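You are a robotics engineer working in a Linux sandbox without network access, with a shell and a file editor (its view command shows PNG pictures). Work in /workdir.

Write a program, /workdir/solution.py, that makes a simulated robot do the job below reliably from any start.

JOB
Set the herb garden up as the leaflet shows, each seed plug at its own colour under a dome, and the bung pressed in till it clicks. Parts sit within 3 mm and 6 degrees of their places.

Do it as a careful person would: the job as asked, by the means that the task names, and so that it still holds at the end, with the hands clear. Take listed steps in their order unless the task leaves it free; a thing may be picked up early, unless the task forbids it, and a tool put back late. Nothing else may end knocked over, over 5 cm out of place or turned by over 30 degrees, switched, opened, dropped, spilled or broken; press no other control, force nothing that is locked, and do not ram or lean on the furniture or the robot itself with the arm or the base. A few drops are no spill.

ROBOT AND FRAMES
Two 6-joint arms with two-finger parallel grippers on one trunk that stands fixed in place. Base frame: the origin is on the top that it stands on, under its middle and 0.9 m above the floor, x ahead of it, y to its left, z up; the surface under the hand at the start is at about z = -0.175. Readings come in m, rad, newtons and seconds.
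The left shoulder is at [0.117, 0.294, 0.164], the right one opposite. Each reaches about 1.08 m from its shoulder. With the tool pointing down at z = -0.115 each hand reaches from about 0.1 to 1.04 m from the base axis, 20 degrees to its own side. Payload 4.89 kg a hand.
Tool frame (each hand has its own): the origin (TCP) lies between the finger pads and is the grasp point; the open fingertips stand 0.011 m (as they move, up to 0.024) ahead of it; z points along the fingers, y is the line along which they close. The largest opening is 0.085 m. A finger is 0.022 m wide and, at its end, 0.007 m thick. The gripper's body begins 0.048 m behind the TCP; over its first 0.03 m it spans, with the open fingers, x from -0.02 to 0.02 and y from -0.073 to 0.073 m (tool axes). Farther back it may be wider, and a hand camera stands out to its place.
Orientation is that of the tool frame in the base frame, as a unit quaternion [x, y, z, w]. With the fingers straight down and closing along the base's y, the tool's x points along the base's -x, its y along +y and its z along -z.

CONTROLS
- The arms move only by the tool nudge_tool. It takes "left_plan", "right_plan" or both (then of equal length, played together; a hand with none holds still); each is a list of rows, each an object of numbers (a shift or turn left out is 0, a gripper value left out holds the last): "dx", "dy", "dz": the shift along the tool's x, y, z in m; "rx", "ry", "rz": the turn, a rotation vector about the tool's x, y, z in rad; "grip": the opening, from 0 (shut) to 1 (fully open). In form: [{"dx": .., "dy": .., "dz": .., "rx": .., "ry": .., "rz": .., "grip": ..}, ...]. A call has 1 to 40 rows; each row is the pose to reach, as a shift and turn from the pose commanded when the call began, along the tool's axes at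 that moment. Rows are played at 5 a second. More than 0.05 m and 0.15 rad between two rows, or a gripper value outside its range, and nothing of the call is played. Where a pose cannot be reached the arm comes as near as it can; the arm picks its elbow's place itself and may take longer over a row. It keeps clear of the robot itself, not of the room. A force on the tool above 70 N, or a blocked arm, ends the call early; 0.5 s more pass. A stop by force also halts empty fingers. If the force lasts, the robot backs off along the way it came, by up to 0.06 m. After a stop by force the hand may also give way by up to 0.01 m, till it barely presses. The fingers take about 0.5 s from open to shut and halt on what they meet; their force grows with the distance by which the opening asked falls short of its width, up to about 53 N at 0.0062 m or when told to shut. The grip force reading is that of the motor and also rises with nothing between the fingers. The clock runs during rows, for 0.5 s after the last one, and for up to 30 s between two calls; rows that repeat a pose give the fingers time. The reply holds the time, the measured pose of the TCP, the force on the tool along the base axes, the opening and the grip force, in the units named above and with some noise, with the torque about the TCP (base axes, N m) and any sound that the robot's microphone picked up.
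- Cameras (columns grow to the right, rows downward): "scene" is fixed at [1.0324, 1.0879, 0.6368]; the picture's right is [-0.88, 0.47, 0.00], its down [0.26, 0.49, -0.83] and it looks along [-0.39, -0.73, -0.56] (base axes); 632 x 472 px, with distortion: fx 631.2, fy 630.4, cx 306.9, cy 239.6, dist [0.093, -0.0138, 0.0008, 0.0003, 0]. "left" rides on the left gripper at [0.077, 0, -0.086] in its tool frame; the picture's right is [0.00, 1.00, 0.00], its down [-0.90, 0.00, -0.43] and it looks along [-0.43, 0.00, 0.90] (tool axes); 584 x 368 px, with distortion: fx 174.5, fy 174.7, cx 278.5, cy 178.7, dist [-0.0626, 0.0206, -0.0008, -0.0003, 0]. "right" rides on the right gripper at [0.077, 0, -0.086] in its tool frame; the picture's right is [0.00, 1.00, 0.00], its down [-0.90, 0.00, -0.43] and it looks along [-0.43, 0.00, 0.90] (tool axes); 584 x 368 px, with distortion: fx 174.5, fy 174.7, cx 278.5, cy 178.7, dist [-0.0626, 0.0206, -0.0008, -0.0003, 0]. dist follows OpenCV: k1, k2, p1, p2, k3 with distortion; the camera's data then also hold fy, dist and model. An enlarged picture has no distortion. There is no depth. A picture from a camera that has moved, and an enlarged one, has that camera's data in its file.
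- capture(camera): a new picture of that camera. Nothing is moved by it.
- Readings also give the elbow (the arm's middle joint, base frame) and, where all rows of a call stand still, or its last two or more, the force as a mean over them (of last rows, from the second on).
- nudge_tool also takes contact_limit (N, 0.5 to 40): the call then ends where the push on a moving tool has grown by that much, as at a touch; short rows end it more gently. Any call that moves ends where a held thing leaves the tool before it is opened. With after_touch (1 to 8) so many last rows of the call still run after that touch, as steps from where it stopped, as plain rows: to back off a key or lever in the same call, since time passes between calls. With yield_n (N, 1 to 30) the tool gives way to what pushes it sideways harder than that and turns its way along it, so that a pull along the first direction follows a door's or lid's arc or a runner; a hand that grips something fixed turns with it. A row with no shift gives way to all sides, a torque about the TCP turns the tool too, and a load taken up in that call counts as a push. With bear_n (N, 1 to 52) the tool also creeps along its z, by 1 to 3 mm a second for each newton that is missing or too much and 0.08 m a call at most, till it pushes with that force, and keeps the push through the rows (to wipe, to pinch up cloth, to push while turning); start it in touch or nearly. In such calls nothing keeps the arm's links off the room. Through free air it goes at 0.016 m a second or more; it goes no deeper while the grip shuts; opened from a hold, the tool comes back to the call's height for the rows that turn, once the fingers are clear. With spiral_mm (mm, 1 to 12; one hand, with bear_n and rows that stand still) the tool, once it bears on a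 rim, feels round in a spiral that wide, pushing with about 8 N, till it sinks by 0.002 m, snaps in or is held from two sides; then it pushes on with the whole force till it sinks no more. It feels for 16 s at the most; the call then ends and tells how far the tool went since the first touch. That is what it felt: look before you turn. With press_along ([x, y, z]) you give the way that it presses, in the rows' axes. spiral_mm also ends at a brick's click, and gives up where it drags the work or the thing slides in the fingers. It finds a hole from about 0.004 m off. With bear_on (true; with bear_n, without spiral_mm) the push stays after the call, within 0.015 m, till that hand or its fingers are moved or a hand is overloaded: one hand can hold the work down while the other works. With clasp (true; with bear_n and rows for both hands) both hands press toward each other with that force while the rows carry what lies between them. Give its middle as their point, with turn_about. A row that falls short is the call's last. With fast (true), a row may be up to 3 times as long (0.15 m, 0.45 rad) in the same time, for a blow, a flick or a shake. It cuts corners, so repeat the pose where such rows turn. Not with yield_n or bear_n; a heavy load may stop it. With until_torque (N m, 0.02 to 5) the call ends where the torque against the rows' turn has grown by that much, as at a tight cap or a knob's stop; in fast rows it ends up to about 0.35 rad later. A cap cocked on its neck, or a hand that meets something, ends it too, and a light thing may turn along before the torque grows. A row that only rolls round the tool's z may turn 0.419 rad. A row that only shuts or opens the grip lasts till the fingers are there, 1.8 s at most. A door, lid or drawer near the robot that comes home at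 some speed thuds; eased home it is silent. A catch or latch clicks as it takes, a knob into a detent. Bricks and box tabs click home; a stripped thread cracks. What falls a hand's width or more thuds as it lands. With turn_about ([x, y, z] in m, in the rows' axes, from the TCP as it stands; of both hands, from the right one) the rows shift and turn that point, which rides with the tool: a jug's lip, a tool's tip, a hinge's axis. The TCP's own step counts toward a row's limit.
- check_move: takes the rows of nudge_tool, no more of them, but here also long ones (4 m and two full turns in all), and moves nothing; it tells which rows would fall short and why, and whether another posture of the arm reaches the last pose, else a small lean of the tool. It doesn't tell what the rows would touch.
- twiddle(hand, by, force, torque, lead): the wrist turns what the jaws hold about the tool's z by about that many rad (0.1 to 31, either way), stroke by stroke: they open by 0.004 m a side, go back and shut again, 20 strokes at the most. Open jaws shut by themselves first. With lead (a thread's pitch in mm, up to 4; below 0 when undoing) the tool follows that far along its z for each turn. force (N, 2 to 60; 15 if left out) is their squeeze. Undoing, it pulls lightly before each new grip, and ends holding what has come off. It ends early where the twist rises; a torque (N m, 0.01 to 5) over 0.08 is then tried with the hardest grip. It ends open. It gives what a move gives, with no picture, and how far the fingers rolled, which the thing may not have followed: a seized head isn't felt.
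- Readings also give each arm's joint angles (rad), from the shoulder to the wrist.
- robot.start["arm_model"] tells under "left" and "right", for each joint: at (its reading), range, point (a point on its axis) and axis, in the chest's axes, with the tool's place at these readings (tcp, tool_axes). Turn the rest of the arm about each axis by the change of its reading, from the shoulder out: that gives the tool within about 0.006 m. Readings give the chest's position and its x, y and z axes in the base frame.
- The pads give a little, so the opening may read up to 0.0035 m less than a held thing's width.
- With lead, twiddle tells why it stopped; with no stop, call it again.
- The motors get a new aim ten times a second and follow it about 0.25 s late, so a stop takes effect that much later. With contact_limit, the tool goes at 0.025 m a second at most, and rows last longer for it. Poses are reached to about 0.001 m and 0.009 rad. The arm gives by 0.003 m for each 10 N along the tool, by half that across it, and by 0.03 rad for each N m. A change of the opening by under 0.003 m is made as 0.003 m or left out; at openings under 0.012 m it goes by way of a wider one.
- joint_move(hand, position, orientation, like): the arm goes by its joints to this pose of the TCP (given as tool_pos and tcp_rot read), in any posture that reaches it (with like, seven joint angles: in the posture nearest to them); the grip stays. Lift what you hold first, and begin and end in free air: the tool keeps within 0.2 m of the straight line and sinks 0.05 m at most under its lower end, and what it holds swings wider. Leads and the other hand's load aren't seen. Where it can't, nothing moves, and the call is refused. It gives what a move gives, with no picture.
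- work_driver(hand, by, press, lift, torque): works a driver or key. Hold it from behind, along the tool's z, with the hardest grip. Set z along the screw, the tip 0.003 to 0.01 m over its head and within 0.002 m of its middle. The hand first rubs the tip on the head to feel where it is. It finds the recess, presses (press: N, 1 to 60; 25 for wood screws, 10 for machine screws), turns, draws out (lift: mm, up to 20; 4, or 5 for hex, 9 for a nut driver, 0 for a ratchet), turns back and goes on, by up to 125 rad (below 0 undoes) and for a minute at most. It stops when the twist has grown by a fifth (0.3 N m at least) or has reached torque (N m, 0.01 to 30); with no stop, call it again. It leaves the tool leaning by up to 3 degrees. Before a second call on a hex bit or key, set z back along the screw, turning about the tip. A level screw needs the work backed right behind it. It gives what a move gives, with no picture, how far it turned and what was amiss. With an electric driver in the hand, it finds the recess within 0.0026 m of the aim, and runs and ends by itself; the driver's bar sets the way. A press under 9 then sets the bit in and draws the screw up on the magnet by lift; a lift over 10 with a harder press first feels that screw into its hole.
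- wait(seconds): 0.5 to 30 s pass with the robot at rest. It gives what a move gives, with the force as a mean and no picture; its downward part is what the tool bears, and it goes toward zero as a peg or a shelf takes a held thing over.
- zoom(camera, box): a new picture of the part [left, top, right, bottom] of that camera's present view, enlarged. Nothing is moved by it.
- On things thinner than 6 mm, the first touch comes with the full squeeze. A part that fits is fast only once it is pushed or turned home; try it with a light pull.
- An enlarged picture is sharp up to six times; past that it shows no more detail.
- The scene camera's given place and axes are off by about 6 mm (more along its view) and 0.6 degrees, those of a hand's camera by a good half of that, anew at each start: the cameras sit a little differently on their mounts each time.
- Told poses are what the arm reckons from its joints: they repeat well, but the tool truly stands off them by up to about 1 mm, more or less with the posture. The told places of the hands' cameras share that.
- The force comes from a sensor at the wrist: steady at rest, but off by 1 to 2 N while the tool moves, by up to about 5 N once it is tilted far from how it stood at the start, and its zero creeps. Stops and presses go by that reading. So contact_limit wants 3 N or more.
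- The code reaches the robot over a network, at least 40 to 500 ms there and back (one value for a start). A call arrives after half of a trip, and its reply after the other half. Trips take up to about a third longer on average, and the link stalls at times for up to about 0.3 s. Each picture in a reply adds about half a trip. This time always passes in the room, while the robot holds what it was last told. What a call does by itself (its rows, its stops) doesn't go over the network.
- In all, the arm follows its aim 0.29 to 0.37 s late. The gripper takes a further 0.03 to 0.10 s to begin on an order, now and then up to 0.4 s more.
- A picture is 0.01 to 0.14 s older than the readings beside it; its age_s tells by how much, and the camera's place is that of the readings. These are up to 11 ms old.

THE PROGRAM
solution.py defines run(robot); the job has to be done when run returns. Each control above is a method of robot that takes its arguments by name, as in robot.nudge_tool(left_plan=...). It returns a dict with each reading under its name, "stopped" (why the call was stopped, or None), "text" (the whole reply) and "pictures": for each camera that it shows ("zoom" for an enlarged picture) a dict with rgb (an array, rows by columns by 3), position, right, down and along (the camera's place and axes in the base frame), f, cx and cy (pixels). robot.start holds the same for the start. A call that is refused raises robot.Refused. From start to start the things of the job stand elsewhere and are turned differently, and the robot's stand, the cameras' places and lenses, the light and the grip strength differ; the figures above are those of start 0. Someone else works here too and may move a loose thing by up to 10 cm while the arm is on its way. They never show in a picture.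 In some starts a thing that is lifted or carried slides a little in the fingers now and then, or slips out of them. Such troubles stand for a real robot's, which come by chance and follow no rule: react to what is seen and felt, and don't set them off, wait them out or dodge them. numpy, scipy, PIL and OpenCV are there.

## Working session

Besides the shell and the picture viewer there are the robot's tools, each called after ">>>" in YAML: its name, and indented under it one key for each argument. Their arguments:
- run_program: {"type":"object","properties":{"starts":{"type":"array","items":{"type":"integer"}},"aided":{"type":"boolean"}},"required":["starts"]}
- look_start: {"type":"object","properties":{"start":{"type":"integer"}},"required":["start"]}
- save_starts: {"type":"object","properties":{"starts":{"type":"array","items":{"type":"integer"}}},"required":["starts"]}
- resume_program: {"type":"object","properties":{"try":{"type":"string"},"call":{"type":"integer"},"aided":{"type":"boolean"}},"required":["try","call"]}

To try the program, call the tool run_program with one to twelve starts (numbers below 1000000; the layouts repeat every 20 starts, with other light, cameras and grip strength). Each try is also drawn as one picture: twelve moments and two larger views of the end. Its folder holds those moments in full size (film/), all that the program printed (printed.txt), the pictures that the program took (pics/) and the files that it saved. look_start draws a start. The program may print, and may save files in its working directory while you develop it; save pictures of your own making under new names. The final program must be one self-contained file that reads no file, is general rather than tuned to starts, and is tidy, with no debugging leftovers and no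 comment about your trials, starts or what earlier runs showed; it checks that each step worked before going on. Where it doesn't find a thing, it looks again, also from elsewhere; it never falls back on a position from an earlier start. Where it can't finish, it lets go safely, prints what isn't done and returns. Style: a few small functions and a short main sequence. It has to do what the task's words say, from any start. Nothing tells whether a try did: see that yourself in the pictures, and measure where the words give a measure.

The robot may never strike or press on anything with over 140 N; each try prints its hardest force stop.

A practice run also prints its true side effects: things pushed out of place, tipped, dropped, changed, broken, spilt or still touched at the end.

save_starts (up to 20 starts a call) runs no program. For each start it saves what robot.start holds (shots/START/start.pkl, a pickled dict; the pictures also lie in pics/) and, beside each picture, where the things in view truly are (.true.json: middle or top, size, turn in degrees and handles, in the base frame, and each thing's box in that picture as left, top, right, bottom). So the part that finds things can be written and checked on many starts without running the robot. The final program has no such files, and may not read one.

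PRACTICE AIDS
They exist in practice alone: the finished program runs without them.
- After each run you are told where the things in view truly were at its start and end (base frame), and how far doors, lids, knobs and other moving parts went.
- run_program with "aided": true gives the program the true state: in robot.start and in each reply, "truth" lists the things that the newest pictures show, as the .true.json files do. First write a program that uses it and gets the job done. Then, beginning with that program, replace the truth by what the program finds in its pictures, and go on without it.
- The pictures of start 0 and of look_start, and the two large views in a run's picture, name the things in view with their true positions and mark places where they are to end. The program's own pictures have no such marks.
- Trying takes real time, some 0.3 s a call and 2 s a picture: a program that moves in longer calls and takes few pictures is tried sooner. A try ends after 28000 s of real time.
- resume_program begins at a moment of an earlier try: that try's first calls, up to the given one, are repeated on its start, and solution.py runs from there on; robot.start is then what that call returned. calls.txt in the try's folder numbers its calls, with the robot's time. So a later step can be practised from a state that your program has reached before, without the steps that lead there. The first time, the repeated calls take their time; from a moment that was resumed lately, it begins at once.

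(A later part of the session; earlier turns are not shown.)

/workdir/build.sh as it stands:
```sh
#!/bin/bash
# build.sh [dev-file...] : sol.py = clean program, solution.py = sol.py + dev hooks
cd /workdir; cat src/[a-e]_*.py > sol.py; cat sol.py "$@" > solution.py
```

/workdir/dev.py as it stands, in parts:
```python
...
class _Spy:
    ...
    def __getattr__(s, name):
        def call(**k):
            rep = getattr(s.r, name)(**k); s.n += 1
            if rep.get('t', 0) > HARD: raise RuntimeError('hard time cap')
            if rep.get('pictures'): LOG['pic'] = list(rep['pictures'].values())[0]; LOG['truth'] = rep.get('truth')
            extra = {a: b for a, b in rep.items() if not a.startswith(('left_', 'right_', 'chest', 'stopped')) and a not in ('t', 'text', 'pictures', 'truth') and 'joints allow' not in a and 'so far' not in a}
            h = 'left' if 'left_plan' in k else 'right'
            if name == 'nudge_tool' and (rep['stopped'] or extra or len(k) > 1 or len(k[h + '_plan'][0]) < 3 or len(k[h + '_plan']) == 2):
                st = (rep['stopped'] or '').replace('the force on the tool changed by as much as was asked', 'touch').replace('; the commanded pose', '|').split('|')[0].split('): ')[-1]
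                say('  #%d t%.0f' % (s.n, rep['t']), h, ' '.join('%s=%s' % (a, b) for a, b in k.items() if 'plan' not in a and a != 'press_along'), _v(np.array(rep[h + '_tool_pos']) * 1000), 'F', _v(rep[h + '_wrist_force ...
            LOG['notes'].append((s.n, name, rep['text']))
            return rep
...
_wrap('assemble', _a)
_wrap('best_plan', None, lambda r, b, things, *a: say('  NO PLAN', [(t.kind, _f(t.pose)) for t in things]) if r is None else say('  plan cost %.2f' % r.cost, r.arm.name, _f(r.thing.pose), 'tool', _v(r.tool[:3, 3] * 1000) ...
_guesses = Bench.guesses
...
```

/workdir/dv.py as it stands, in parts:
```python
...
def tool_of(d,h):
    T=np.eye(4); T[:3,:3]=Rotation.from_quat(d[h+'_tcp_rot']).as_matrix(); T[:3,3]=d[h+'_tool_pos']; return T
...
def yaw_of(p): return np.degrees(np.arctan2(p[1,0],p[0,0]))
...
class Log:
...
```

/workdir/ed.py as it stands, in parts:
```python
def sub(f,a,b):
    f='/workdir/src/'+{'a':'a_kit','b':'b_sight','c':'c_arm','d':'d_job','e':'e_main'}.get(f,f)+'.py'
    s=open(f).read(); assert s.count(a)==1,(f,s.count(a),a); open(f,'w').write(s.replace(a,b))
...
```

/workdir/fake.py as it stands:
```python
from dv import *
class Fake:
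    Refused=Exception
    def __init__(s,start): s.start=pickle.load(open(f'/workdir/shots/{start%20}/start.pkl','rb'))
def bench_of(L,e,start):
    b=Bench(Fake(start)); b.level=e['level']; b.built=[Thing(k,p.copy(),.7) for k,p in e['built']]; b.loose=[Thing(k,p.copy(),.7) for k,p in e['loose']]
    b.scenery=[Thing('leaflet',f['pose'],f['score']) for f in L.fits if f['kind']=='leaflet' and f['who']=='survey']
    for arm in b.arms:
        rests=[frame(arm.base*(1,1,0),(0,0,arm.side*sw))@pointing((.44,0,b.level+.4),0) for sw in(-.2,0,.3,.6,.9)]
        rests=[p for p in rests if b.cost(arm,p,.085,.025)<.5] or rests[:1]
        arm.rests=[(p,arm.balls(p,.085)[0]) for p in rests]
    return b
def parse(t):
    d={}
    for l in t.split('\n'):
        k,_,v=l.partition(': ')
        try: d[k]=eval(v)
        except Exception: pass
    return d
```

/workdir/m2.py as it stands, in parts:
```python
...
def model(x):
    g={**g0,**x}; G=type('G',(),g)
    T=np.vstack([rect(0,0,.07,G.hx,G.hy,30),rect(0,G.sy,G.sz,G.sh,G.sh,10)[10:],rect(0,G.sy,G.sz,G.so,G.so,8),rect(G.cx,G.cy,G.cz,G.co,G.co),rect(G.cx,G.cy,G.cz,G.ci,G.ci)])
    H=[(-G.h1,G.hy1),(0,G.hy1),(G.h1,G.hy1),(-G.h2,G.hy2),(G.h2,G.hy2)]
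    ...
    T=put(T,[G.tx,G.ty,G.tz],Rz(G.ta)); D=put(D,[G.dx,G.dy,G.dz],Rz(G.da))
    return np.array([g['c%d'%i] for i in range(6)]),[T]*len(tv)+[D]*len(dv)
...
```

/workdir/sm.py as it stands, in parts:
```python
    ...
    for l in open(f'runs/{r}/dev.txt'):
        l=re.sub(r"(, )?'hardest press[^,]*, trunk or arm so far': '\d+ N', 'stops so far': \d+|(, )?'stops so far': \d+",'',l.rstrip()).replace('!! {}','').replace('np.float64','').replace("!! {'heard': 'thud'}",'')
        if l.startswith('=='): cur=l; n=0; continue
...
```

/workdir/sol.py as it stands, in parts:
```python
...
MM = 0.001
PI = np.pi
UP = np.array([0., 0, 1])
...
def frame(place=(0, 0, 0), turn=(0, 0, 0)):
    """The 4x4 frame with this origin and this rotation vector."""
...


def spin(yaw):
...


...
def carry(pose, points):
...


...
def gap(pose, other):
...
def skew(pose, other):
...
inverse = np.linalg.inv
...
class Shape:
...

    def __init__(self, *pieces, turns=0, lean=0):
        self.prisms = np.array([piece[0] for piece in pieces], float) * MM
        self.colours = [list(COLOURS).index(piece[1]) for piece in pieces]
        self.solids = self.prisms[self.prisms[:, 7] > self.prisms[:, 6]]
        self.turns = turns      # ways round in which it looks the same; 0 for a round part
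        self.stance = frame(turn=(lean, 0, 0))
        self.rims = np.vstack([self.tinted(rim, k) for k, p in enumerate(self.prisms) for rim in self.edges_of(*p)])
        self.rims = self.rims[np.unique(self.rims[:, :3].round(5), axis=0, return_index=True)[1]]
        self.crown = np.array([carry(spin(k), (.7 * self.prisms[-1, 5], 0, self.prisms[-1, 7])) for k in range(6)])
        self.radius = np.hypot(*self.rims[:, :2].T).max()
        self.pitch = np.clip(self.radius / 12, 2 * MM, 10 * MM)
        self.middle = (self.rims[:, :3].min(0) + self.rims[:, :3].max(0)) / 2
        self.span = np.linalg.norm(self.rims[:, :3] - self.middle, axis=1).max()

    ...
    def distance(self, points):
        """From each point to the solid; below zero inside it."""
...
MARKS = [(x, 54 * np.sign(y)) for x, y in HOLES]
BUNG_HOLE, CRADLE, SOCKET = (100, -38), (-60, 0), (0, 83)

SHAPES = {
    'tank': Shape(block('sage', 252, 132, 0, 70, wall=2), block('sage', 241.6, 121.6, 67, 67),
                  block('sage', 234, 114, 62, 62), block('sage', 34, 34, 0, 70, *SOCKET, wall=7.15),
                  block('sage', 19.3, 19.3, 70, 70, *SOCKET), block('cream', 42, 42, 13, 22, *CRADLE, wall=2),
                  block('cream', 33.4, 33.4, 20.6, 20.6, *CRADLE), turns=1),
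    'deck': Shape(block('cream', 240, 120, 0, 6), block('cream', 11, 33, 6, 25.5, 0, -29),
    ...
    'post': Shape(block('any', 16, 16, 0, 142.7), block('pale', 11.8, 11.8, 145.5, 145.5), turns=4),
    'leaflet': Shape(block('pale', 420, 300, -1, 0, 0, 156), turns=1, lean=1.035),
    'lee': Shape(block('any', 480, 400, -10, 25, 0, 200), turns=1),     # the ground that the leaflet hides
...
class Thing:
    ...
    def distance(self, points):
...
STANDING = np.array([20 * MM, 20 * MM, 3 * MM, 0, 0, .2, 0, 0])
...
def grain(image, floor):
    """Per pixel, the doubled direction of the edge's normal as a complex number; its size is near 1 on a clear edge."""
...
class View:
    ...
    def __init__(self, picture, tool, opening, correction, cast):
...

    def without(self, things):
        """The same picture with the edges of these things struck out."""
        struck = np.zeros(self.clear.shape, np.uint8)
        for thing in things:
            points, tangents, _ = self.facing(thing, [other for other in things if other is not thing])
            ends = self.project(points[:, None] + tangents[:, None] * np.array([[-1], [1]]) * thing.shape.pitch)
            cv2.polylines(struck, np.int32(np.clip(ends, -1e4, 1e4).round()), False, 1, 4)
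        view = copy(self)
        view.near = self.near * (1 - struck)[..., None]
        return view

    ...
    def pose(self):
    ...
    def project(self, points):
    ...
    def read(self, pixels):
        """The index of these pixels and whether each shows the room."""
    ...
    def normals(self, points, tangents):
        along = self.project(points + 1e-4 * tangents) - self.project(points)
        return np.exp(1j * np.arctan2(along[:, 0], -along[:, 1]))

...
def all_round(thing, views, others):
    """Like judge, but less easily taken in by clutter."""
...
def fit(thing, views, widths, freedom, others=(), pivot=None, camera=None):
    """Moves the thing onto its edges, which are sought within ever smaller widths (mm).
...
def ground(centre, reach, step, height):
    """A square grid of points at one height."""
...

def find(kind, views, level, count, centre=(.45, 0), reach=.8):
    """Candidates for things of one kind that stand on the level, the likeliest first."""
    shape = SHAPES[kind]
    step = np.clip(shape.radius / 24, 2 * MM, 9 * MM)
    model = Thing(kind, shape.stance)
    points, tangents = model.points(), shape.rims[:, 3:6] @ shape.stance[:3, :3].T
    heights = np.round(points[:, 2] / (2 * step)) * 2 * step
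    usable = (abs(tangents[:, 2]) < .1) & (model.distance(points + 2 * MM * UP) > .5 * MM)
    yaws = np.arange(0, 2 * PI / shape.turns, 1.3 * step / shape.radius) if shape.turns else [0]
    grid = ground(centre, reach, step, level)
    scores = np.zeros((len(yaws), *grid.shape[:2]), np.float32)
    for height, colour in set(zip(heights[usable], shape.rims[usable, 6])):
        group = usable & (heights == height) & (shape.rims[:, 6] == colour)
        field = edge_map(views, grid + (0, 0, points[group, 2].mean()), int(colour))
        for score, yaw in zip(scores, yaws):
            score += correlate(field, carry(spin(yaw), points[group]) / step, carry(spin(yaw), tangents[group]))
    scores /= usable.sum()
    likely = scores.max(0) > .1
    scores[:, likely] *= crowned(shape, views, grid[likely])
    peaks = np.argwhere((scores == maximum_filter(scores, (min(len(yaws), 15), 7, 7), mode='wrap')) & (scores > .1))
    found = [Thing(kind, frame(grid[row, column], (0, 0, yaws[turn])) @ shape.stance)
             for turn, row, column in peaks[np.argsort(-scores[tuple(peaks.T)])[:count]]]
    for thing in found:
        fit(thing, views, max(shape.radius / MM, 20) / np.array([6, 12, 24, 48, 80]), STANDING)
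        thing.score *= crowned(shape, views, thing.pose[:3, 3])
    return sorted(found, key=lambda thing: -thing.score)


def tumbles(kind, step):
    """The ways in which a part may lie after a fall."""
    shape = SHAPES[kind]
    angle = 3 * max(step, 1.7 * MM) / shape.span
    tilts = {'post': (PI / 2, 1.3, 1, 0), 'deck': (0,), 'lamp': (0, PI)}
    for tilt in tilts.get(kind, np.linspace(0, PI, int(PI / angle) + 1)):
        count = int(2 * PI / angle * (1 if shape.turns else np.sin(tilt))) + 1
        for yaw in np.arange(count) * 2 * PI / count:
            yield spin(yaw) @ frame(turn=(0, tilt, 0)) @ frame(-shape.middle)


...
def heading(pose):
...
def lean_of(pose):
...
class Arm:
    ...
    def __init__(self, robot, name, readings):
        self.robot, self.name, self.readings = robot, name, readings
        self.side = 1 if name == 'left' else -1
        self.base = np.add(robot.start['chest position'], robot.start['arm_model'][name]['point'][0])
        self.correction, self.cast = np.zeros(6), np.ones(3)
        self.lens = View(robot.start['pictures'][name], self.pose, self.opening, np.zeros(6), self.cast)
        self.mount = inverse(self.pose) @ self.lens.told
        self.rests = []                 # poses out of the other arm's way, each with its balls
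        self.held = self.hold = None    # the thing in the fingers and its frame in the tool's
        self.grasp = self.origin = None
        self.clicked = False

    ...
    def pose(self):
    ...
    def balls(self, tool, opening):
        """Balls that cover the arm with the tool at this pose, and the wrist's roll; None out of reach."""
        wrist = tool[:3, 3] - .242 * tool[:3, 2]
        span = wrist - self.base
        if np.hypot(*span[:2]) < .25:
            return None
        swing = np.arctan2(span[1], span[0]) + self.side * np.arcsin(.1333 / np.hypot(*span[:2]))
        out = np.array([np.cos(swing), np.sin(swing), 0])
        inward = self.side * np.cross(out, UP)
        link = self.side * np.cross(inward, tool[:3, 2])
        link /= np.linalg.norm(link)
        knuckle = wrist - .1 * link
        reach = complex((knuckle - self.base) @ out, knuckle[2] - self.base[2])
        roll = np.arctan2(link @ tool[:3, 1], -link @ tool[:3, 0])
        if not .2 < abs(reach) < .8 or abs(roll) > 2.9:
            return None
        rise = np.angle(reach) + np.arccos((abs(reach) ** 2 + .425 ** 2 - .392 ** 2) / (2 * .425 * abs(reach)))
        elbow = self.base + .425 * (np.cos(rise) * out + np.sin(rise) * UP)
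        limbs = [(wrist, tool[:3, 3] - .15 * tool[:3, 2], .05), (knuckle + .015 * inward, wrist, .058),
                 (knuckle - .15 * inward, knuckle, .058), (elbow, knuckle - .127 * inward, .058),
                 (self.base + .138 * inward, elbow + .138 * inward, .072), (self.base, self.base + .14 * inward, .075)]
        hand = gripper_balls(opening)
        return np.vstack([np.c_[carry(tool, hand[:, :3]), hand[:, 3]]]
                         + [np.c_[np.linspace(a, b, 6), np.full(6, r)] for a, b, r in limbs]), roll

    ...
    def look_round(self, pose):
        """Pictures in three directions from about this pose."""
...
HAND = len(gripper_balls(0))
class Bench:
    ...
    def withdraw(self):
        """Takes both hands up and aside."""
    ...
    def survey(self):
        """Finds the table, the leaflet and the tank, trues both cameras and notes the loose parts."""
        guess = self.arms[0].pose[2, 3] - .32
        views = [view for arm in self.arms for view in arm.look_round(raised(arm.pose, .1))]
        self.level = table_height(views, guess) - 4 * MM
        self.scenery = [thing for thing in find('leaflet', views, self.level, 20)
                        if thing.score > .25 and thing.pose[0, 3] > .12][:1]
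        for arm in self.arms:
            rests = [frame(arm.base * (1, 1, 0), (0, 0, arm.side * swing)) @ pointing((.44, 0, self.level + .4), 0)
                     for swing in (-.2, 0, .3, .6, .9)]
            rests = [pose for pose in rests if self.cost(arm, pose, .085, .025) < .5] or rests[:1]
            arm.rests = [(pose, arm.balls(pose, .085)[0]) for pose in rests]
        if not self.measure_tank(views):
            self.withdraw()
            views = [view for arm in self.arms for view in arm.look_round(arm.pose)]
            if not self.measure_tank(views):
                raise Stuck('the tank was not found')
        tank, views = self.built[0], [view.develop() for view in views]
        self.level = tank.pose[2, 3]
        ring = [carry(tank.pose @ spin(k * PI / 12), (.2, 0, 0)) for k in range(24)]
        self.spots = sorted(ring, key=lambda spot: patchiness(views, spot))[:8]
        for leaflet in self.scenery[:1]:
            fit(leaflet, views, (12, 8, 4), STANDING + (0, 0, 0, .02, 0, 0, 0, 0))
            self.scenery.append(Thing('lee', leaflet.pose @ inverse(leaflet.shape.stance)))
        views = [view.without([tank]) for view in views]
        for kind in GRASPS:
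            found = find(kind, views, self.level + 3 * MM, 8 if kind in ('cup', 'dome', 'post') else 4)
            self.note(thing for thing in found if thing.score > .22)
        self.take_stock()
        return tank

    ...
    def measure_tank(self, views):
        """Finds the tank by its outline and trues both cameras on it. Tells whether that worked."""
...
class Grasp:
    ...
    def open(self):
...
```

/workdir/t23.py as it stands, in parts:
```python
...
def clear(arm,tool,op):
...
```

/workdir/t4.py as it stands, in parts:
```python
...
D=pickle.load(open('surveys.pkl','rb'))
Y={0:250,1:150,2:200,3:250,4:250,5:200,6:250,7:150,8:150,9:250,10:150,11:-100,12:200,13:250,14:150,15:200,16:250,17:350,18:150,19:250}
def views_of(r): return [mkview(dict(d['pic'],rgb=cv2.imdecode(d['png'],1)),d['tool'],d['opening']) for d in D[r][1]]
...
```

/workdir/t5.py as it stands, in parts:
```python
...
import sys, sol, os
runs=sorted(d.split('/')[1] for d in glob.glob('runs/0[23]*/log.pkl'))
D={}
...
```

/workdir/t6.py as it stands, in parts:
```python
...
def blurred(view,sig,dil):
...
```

```bash
cd /workdir && cat ed.py && cat > e1.py <<'E'
from ed import *
sub('a',"def __init__(self, *pieces, turns=0, lean=0):","def __init__(self, *pieces, turns=0):")
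sub('a',"        self.stance = frame(turn=(lean, 0, 0))\n","")
sub('a',"turns=1, lean=1.035),","turns=1),")
sub('a',"BUNG_HOLE, CRADLE, SOCKET = (100, -38), (-60, 0), (0, 83)\n","BUNG_HOLE, CRADLE, SOCKET = (100, -38), (-60, 0), (0, 83)\nSLOPE = frame(turn=(1.035, 0, 0))   # of the leaflet on its stand\n")
sub('b',"np.arctan2(along[:, 0], -along[:, 1])","np.arctan2(along[..., 0], -along[..., 1])")
sub('b','''    def without(self, things):''','''    def blurred(self):
        """The same picture with broad edges, which a coarse search does not step over."""
        view = copy(self)
        view.grain = grain(cv2.GaussianBlur(self.image, (0, 0), 2), 4)
        view.near = cv2.dilate(self.near, np.ones((5, 5), np.uint8))
        return view

    def without(self, things):''')
sub('b','''def find(kind, views, level, count''','''def peaks(scores, window, count):
    """The indices of the highest local maxima."""
    found = np.argwhere((scores == maximum_filter(scores, window, mode='wrap')) & (scores > .1))
    return found[np.argsort(-scores[tuple(found.T)])[:count]]


def find(kind, views, level, count''')
sub('b','''    model = Thing(kind, shape.stance)
    points, tangents = model.points(), shape.rims[:, 3:6] @ shape.stance[:3, :3].T
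''','''    points, tangents = shape.rims[:, :3], shape.rims[:, 3:6]
''')
sub('b',"(model.distance(points + 2 * MM * UP)","(shape.distance(points + 2 * MM * UP)")
sub('b','''    peaks = np.argwhere((scores == maximum_filter(scores, (min(len(yaws), 15), 7, 7), mode='wrap')) & (scores > .1))
    found = [Thing(kind, frame(grid[row, column], (0, 0, yaws[turn])) @ shape.stance)
             for turn, row, column in peaks[np.argsort(-scores[tuple(peaks.T)])[:count]]]
''','''    found = [Thing(kind, frame(grid[row, column], (0, 0, yaws[turn])))
             for turn, row, column in peaks(scores, (min(len(yaws), 15), 7, 7), count)]
''')
sub('b','''def tumbles(kind, step):''','''def find_leaflet(views, level):
    """The leaflet in a list, if it is seen. As it slopes, its whole outline is tried at every place and turn."""
    shape, grid = SHAPES['leaflet'], ground((.5, 0), .6, .02, level)
    rim, soft = shape.rims[shape.rims[:, 2] == 0][::4], [view.blurred() for view in views]
    centred = frame(-carry(SLOPE, shape.middle) * (1, 1, 0)) @ SLOPE
    turns = [spin(yaw) @ centred for yaw in np.arange(60) * PI / 30]

    def support(turn):
        points, tangents = grid[:, :, None] + carry(turn, rim[:, :3]), rim[:, 3:6] @ turn[:3, :3].T
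        evidence = [view.evidence(view.project(points), view.normals(points, tangents), *shape.colours) for view in soft]
        total, seen = np.sum(evidence, axis=(0, -1))
        return total / (seen + len(rim))

    found = [fit(Thing('leaflet', frame(grid[row, column]) @ turns[turn]), views, (30, 15, 8, 5), STANDING)
             for turn, row, column in peaks(np.array([support(turn) for turn in turns]), 5, 12)]
    return sorted((thing for thing in found if thing.score > .4), key=lambda thing: -thing.score)[:1]


def tumbles(kind, step):''')
sub('c','''        self.scenery = [thing for thing in find('leaflet', views, self.level, 20)
                        if thing.score > .25 and thing.pose[0, 3] > .12][:1]
''','') if "find('leaflet'" in open('src/c_arm.py').read() else sub('d','''        self.scenery = [thing for thing in find('leaflet', views, self.level, 20)
                        if thing.score > .25 and thing.pose[0, 3] > .12][:1]
''','''        self.scenery = find_leaflet(views, self.level)
''')
sub('d','''        if not self.measure_tank(views):
            self.withdraw()
            views = [view for arm in self.arms for view in arm.look_round(arm.pose)]
''','''        if not (self.scenery and self.measure_tank(views)):
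            self.withdraw()
            views += [view for arm in self.arms for view in arm.look_round(arm.pose)]
            self.scenery = self.scenery or find_leaflet(views, self.level)
''')
sub('d',"inverse(leaflet.shape.stance)","inverse(SLOPE)")
E
python3 e1.py && ./build.sh dev.py && grep -n stance sol.py; cat > t7.py <<'E'
from t4 import *
def true_of(r):
    n=int(r.split('start')[1])%20
    return (frame((.498,-.1,0),(0,0,-PI/2)) if n==11 else frame((.351,Y[n]*MM,-.175),(0,0,PI/2)))@SLOPE
F0=sol.fit; got=[]
def spy(*a,**k):
    r=F0(*a,**k); got.append(r); return r
sol.fit=spy
for r in list(D)[int(sys.argv[1])::2]:
    got.clear(); t0=time.time(); T=true_of(r); F=find_leaflet(views_of(r),D[r][0])
    ok=[i for i,t in enumerate(got) if gap(t.pose,T)<.03 and skew(t.pose,T)<.08]
    bad=max((t for i,t in enumerate(got) if i not in ok),key=lambda t:t.score)
    print(r,'%.0fs'%(time.time()-t0),ok,'true',[round(got[i].score,2) for i in ok],'false %.2f'%bad.score,(bad.pose[:2,3]*1000).round(),round(yaw_of(bad.pose)),'err',[(round(gap(t.pose,T)*1000),round(np.degrees(skew(t.pose,T)),1)) for t in F],flush=True)
E
(OMP_NUM_THREADS=1 python3 t7.py 0 > o0.txt 2>&1 & OMP_NUM_THREADS=1 python3 t7.py 1 > o1.txt 2>&1; wait); cat o0.txt o1.txt | sed 's/np.float64//g'
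```

```text
def sub(f,a,b):
    f='/workdir/src/'+{'a':'a_kit','b':'b_sight','c':'c_arm','d':'d_job','e':'e_main'}.get(f,f)+'.py'
    s=open(f).read(); assert s.count(a)==1,(f,s.count(a),a); open(f,'w').write(s.replace(a,b))
def cut(f,a,b,new):
    """replace from the start of a up to (not including) b"""
    f='/workdir/src/'+{'a':'a_kit','b':'b_sight','c':'c_arm','d':'d_job','e':'e_main'}.get(f,f)+'.py'
    s=open(f).read(); assert s.count(a)==1,(f,s.count(a),a); i=s.index(a); j=s.index(b,i+len(a)) if b else len(s); open(f,'w').write(s[:i]+new+s[j:])
163:    def distance(self, points):
235:    def distance(self, points):
236:        return self.shape.distance(carry(inverse(self.pose), points))
244:        return (self.distance(points[:, None] + sight[:, None] * steps[..., None]) < spread * steps - .15 * MM).any(1)
249:        return other.distance(axis).min() < 2 * MM
389:        outer = np.any([thing.distance(points + side * aside + depths).min(0) > 0 for side in (-MM, MM)], axis=0)
586:    usable = (abs(tangents[:, 2]) < .1) & (shape.distance(points + 2 * MM * UP) > .5 * MM)
857:    def viewpoint(self, target, distance, yaw, lean=0):
860:        return frame(target - carry(tool @ self.mount, distance * np.array([0, -.34, .94]))) @ tool
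896:        room = [(thing.distance(balls[:, :3]) - balls[:, 3]).min() for thing in self.things if thing is not ignore]
897:        room += [(BODY.distance(balls[:HAND + 18, :3]) - balls[:HAND + 18, 3]).min(),
916:                    and all(thing.distance(points).min() > .022 for thing in self.loose + self.built)
1037:    def visit(self, target, distance, reach, lean=0):
1044:        ways = [(arm, arm.viewpoint(target, distance, yaw, lean))
1051:    def stereo(self, target, distance, reach):
1053:        return [view for lean in (.35, -.35) if (view := self.visit(target, distance, reach, lean))]
1059:        gaps = {other: other.distance(points) for other in self.things}
1081:        if guide.distance(np.r_[last.middle[:2], guide.middle[2]]) < reach + .04:
1141:                and all(solid.distance(spot) > 0 for solid in (BODY, *self.scenery)))
1157:            return min(other.distance(spot + .02 * UP) for other in self.things if other is not thing)
1185:        for distance, reach in ((.3, .14), (.38, .22), (.44, .3)):
1186:            view = self.visit(guide.pose[:3, 3], distance, reach)
020_start11 11s [0] true [(0.55)] false 0.39 [479. 308.] -87 err [(8, (0.1))]
021_start10 13s [0] true [(0.52)] false 0.38 [ 358. -270.] 92 err [(6, (0.5))]
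021_start16 14s [0] true [(0.56)] false 0.27 [365. 356.] 87 err [(13, (0.4))]
021_start8 9s [2] true [(0.41)] false 0.28 [  25. -268.] 85 err [(8, (3.7))]
022_start31 8s [0] true [(0.61)] false 0.37 [785. 394.] 94 err [(7, (0.0))]
022_start33 8s [0] true [(0.5)] false 0.27 [143.  55.] -2 err [(5, (0.2))]
023_start26 8s [0] true [(0.55)] false 0.25 [ 52. 562.] 89 err [(4, (1.4))]
023_start29 7s [0] true [(0.56)] false 0.36 [ 362. -169.] 93 err [(7, (1.0))]
024_start30 10s [0] true [(0.56)] false 0.33 [ 363. -273.] 91 err [(1, (0.3))]
024_start36 13s [0] true [(0.59)] false 0.33 [ 366. -169.] 93 err [(3, (0.3))]
025_start23 13s [0] true [(0.59)] false 0.32 [153. 479.] 173 err [(3, (0.0))]
025_start39 13s [0] true [(0.54)] false 0.23 [ 468. -451.] -180 err [(12, (0.0))]
029_start1023 13s [0] true [(0.58)] false 0.35 [ 360. -167.] 91 err [(5, (0.2))]
029_start1055 10s [0] true [(0.43)] false 0.24 [ 473. -510.] 180 err [(10, (2.3))]
030_start20 9s [0] true [(0.52)] false 0.36 [ 360. -167.] 94 err [(16, (1.3))]
030_start22 8s [0] true [(0.51)] false 0.29 [ 471. -553.] 7 err [(7, (1.6))]
031_start25 9s [0] true [(0.55)] false 0.33 [169. 359.] -162 err [(4, (0.9))]
031_start37 8s [0] true [(0.6)] false 0.35 [358. 456.] 88 err [(11, (0.1))]
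032_start111 9s [0] true [(0.67)] false 0.42 [782. 533.] 90 err [(3, (0.1))]
032_start54 12s [0] true [(0.53)] false 0.25 [  34. -287.] 87 err [(14, (0.1))]
020_start17 12s [0] true [(0.59)] false 0.42 [ 35. 468.] -88 err [(4, (1.0))]
021_start11 12s [0] true [(0.54)] false 0.39 [488. 311.] -88 err [(9, (0.0))]
021_start6 13s [0] true [(0.59)] false 0.29 [156. 387.] -155 err [(5, (0.1))]
021_start9 11s [0] true [(0.53)] false 0.33 [ 359. -167.] 91 err [(5, (0.6))]
022_start32 8s [0] true [(0.6)] false 0.30 [ 350. -222.] 89 err [(3, (0.4))]
022_start34 8s [0] true [(0.51)] false 0.28 [ 476. -592.] 10 err [(4, (0.1))]
023_start28 8s [0] true [(0.54)] false 0.25 [ 611. -580.] -5 err [(10, (0.2))]
023_start51 7s [0] true [(0.65)] false 0.37 [769. 522.] 91 err [(13, (0.7))]
024_start35 10s [0] true [(0.58)] false 0.31 [ 357. -221.] 90 err [(3, (0.6))]
024_start71 11s [0] true [(0.62)] false 0.42 [784. 582.] 90 err [(1, (0.3))]
025_start38 13s [0] true [(0.53)] false 0.36 [ 354. -274.] 90 err [(7, (0.0))]
025_start56 13s [0] true [(0.58)] false 0.26 [ 33. 567.] 90 err [(8, (0.2))]
029_start1043 13s [0] true [(0.56)] false 0.33 [ 348. -168.] 90 err [(4, (0.1))]
029_start39 10s [0] true [(0.52)] false 0.24 [  48. -147.] 91 err [(7, (0.3))]
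030_start21 9s [0] true [(0.59)] false 0.27 [173. 315.] -161 err [(2, (0.0))]
030_start24 9s [0] true [(0.58)] false 0.32 [152. 412.] -165 err [(6, (1.0))]
031_start27 9s [0] true [(0.53)] false 0.42 [332. 566.] 90 err [(6, (1.5))]
031_start91 10s [0] true [(0.68)] false 0.23 [752. 194.] 92 err [(2, (0.2))]
032_start48 11s [0] true [(0.5)] false 0.35 [329. 573.] 96 err [(9, (1.5))]
032_start76 12s [0] true [(0.53)] false 0.29 [673. 278.] 89 err [(10, (0.3))]
```

```bash
cd /workdir && python3 - <<'E'
from ed import *
sub('b',"(30, 15, 8, 5), STANDING)","(30, 20, 15, 10, 6, 4), STANDING)")
E
./build.sh dev.py; cat >> t7.py <<'E'
    vs=views_of(r); A=[all_round(t,vs,()) for t in got]; print('      all_round true %.2f false %.2f'%(max(A[i] for i in ok),max(a for i,a in enumerate(A) if i not in ok)))
E
(OMP_NUM_THREADS=1 python3 t7.py 0 > o0.txt 2>&1 & OMP_NUM_THREADS=1 python3 t7.py 1 > o1.txt 2>&1; wait); cat o0.txt o1.txt | sed 's/np.float64//g' | paste - - | awk '{print $1,$5,$7,"ar",$(NF-2),$NF}' | column -c 200
```

```text
bash: column: command not found
```

```bash
cd /workdir && cat o0.txt o1.txt | sed 's/np.float64//g' | paste - - | awk '{print $1,$5,$7,"ar",$(NF-2),$NF}' | paste - - -
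```

```text
020_start11 [(0.55)] 0.38 ar 0.55 0.34	021_start10 [(0.53)] 0.37 ar 0.55 0.37	021_start16 [(0.56)] 0.28 ar 0.63 0.31
021_start8 [(0.49)] 0.27 ar 0.57 0.23	022_start31 [(0.6)] 0.38 ar 0.54 0.23	022_start33 [(0.5)] 0.26 ar 0.55 0.33
023_start26 [(0.52)] 0.28 ar 0.58 0.29	023_start29 [(0.56)] 0.37 ar 0.61 0.35	024_start30 [(0.56)] 0.33 ar 0.63 0.35
024_start36 [(0.58)] 0.33 ar 0.61 0.33	025_start23 [(0.6)] 0.33 ar 0.63 0.33	025_start39 [(0.55)] 0.23 ar 0.61 0.24
029_start1023 [(0.58)] 0.34 ar 0.60 0.36	029_start1055 [(0.42)] 0.29 ar 0.51 0.29	030_start20 [(0.52)] 0.37 ar 0.51 0.38
030_start22 [(0.52)] 0.30 ar 0.57 0.29	031_start25 [(0.55)] 0.33 ar 0.62 0.36	031_start37 [(0.6)] 0.36 ar 0.61 0.35
032_start111 [(0.66)] 0.45 ar 0.63 0.32	032_start54 [(0.5)] 0.25 ar 0.52 0.22	020_start17 [(0.59)] 0.43 ar 0.54 0.27
021_start11 [(0.54)] 0.38 ar 0.55 0.32	021_start6 [(0.6)] 0.29 ar 0.63 0.32	021_start9 [(0.54)] 0.33 ar 0.61 0.41
022_start32 [(0.61)] 0.33 ar 0.64 0.36	022_start34 [(0.53)] 0.29 ar 0.62 0.30	023_start28 [(0.59)] 0.24 ar 0.62 0.28
023_start51 [(0.66)] 0.37 ar 0.57 0.35	024_start35 [(0.58)] 0.32 ar 0.66 0.32	024_start71 [(0.62)] 0.41 ar 0.59 0.20
025_start38 [(0.52)] 0.36 ar 0.55 0.39	025_start56 [(0.58)] 0.26 ar 0.61 0.24	029_start1043 [(0.56)] 0.33 ar 0.58 0.36
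029_start39 [(0.52)] 0.23 ar 0.59 0.23	030_start21 [(0.59)] 0.25 ar 0.66 0.28	030_start24 [(0.59)] 0.32 ar 0.64 0.33
031_start27 [(0.54)] 0.40 ar 0.55 0.43	031_start91 [(0.68)] 0.24 ar 0.55 0.27	032_start48 [(0.5)] 0.35 ar 0.56 0.40
032_start76 [(0.54)] 0.28 ar 0.65 0.32		
```

```bash
cd /workdir && python3 - <<'E'
from ed import *
sub('b','''    return sorted((thing for thing in found if thing.score > .4), key=lambda thing: -thing.score)[:1]
''','''    scores = {thing: all_round(thing, views, ()) for thing in found}
    return [thing for thing in sorted(found, key=scores.get) if scores[thing] > .45][-1:]
''')
sub('b','''        evidence = [view.evidence(view.project(points), view.normals(points, tangents), *shape.colours) for view in soft]
        total, seen = np.sum(evidence, axis=(0, -1))
''','''        total, seen = np.sum([view.evidence(view.project(points), view.normals(points, tangents), shape.colours[0])
                              for view in soft], axis=(0, -1))
''')
E
./build.sh dev.py; cat > t8.py <<'E'
from fake import *
import re
for r in sorted(d.split('/')[1] for d in glob.glob('runs/0[23]*/log.pkl')):
    L=Log(r); n=int(r.split('start')[1])
    bad=[x for x in L.L['notes'] if 'out of reach' in x[2]]
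    print(r,len(bad),set(re.sub(r'[\d.]+','#',m) for x in bad for m in re.findall(r'\(row \d+: ([^;]*)',x[2])))
L=Log('032_start111'); b=bench_of(L,L.L['events'][0],111)
last=None
for i,name,t in L.L['notes']:
    if name!='nudge_tool' or i<70: continue
    d=parse(t); P={h:tool_of(d,h) for h in('left','right')}
    B=[a.balls(P[a.name],.041) for a in b.arms]
    if None in B: print(i,'none',[x is None for x in B]); continue
    l,r=B[0][0],B[1][0]; M=np.linalg.norm(l[:,None,:3]-r[:,:3],axis=2)-l[:,3:]-r[:,3]; k=np.unravel_index(M.argmin(),M.shape)
    s='%s %s apart %.0f limbs %s %s'%((P['left'][:3,3]*100).round(),(P['right'][:3,3]*100).round(),M.min()*1000,[divmod(int(x)-HAND,6) for x in k],'BLOCK' if 'other arm' in t else '')
    if s!=last: print(i,s,'y%.0f l%.0f'%(np.degrees(heading(P['right'])),np.degrees(lean_of(P['right']))))
    last=s
E
python3 t8.py | cut -c1-170 | head -100
```

```text
020_start11 0 set()
020_start17 0 set()
021_start10 0 set()
021_start11 21 {'the arm would meet the other arm', 'joint # at its end (# is at the shoulder)'}
021_start16 0 set()
021_start6 0 set()
021_start8 0 set()
021_start9 0 set()
022_start31 13 {"the arm would meet the robot's body"}
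022_start32 0 set()
022_start33 0 set()
022_start34 0 set()
023_start26 0 set()
023_start28 0 set()
023_start29 0 set()
023_start51 0 set()
024_start30 0 set()
024_start35 0 set()
024_start36 0 set()
024_start71 1 {"the arm would meet the robot's body"}
025_start23 0 set()
025_start38 0 set()
025_start39 0 set()
025_start56 0 set()
029_start1023 0 set()
029_start1043 0 set()
029_start1055 0 set()
029_start39 0 set()
030_start20 0 set()
030_start21 0 set()
030_start22 0 set()
030_start24 0 set()
031_start25 0 set()
031_start27 0 set()
031_start37 0 set()
031_start91 1 {"the arm would meet the robot's body"}
032_start111 117 {'the arm would meet the other arm'}
032_start48 0 set()
032_start54 0 set()
032_start76 0 set()
71 [38. 34. 40.] [ 49. -33.  40.] apart 392 limbs [(4, 5), (4, 5)]  y11 l-0
72 [33. 76. 40.] [ 49. -33.  40.] apart 460 limbs [(4, 5), (4, 5)]  y11 l-0
73 [33. 76. 40.] [39.  1. 24.] apart 235 limbs [(4, 3), (-1, 5)]  y-21 l6
74 [33. 76. 40.] [15. 20. 12.] apart 39 limbs [(4, 1), (-1, 5)]  y-45 l11
76 [33. 76. 40.] [12. 20. 12.] apart 40 limbs [(4, 3), (1, 5)]  y-45 l11
77 [33. 76. 40.] [12. 20.  9.] apart 46 limbs [(4, 2), (1, 5)]  y-45 l11
78 [33. 76. 40.] [12. 20.  9.] apart 43 limbs [(4, 2), (1, 5)]  y-45 l11
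79 [33. 76. 40.] [12. 20.  9.] apart 44 limbs [(4, 2), (1, 5)]  y-45 l11
80 [33. 76. 40.] [12. 20.  4.] apart 49 limbs [(5, 3), (-1, 5)]  y-45 l11
83 [33. 76. 40.] [12. 20. 12.] apart 41 limbs [(4, 3), (1, 5)]  y-45 l11
84 [33. 76. 40.] [15. 20. 12.] apart 39 limbs [(4, 1), (-1, 5)]  y-45 l11
85 [33. 76. 40.] [15. 20. 40.] apart 2 limbs [(4, 4), (-1, 5)] BLOCK y-45 l11
87 [33. 76. 40.] [15. 19. 40.] apart 1 limbs [(4, 4), (-1, 5)] BLOCK y-45 l11
106 [44. 71. 39.] [15. 19. 40.] apart -8 limbs [(4, 4), (-1, 5)] BLOCK y-45 l11
118 [62. 53. 34.] [15. 19. 40.] apart -4 limbs [(4, 4), (-1, 5)] BLOCK y-45 l11
119 [62. 53. 34.] [16. 19. 40.] apart -6 limbs [(4, 4), (-1, 5)] BLOCK y-44 l11
120 [64. 50. 33.] [16. 19. 40.] apart -5 limbs [(4, 4), (-1, 5)] BLOCK y-44 l11
202 [57. 54. 20.] [16. 19. 40.] apart 28 limbs [(4, 3), (-2, 0)]  y-44 l11
204 [57. 54. 20.] [ 48. -19.  40.] apart 437 limbs [(5, 5), (5, 5)]  y-2 l3
205 [57. 54. 20.] [ 49. -33.  40.] apart 429 limbs [(5, 5), (5, 5)]  y11 l-0
206 [45. 47. 24.] [ 49. -33.  40.] apart 349 limbs [(4, 5), (4, 5)]  y11 l-0
208 [50. 67. 12.] [ 49. -33.  40.] apart 453 limbs [(5, 5), (5, 5)]  y11 l-0
210 [43. 64. 16.] [ 49. -33.  40.] apart 405 limbs [(4, 5), (4, 5)]  y11 l-0
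212 [74. 37. 20.] [ 49. -33.  40.] apart 414 limbs [(5, 5), (5, 5)]  y11 l-0
215 [67. 25. 24.] [ 49. -33.  40.] apart 396 limbs [(1, 0), (-2, 5)]  y11 l-0
217 [49. 33. 40.] [ 49. -33.  40.] apart 407 limbs [(4, 5), (4, 5)]  y11 l-0
218 [49. 33. 40.] [ 57. -41.  20.] apart 417 limbs [(5, 5), (5, 5)]  y-29 l20
220 [49. 33. 40.] [ 45. -35.  24.] apart 411 limbs [(5, 5), (5, 5)]  y-29 l-20
222 [49. 33. 40.] [ 47. -24.  11.] apart 411 limbs [(5, 5), (5, 5)]  y-29 l20
224 [49. 33. 40.] [ 40. -20.  15.] apart 368 limbs [(4, 2), (1, 0)]  y-29 l-20
226 [49. 33. 40.] [ 46. -35.  11.] apart 414 limbs [(5, 5), (5, 5)]  y-29 l20
228 [49. 33. 40.] [ 38. -31.  15.] apart 412 limbs [(5, 5), (5, 5)]  y-29 l-20
230 [49. 33. 40.] [ 39. -35.  12.] apart 408 limbs [(4, 5), (4, 5)]  y-29 l20
232 [49. 33. 40.] [ 31. -31.  15.] apart 412 limbs [(4, 2), (1, 0)]  y-57 l-20
234 [49. 33. 40.] [ 48. -33.  40.] apart 406 limbs [(4, 5), (4, 5)]  y6 l-1
235 [49. 33. 40.] [ 49. -33.  40.] apart 407 limbs [(4, 5), (4, 5)]  y11 l-0
236 [48. 55. 40.] [ 49. -33.  40.] apart 405 limbs [(4, 5), (4, 5)]  y11 l-0
237 [48. 55. 40.] [ 48. -55.  40.] apart 392 limbs [(4, 5), (4, 5)]  y-17 l0
```

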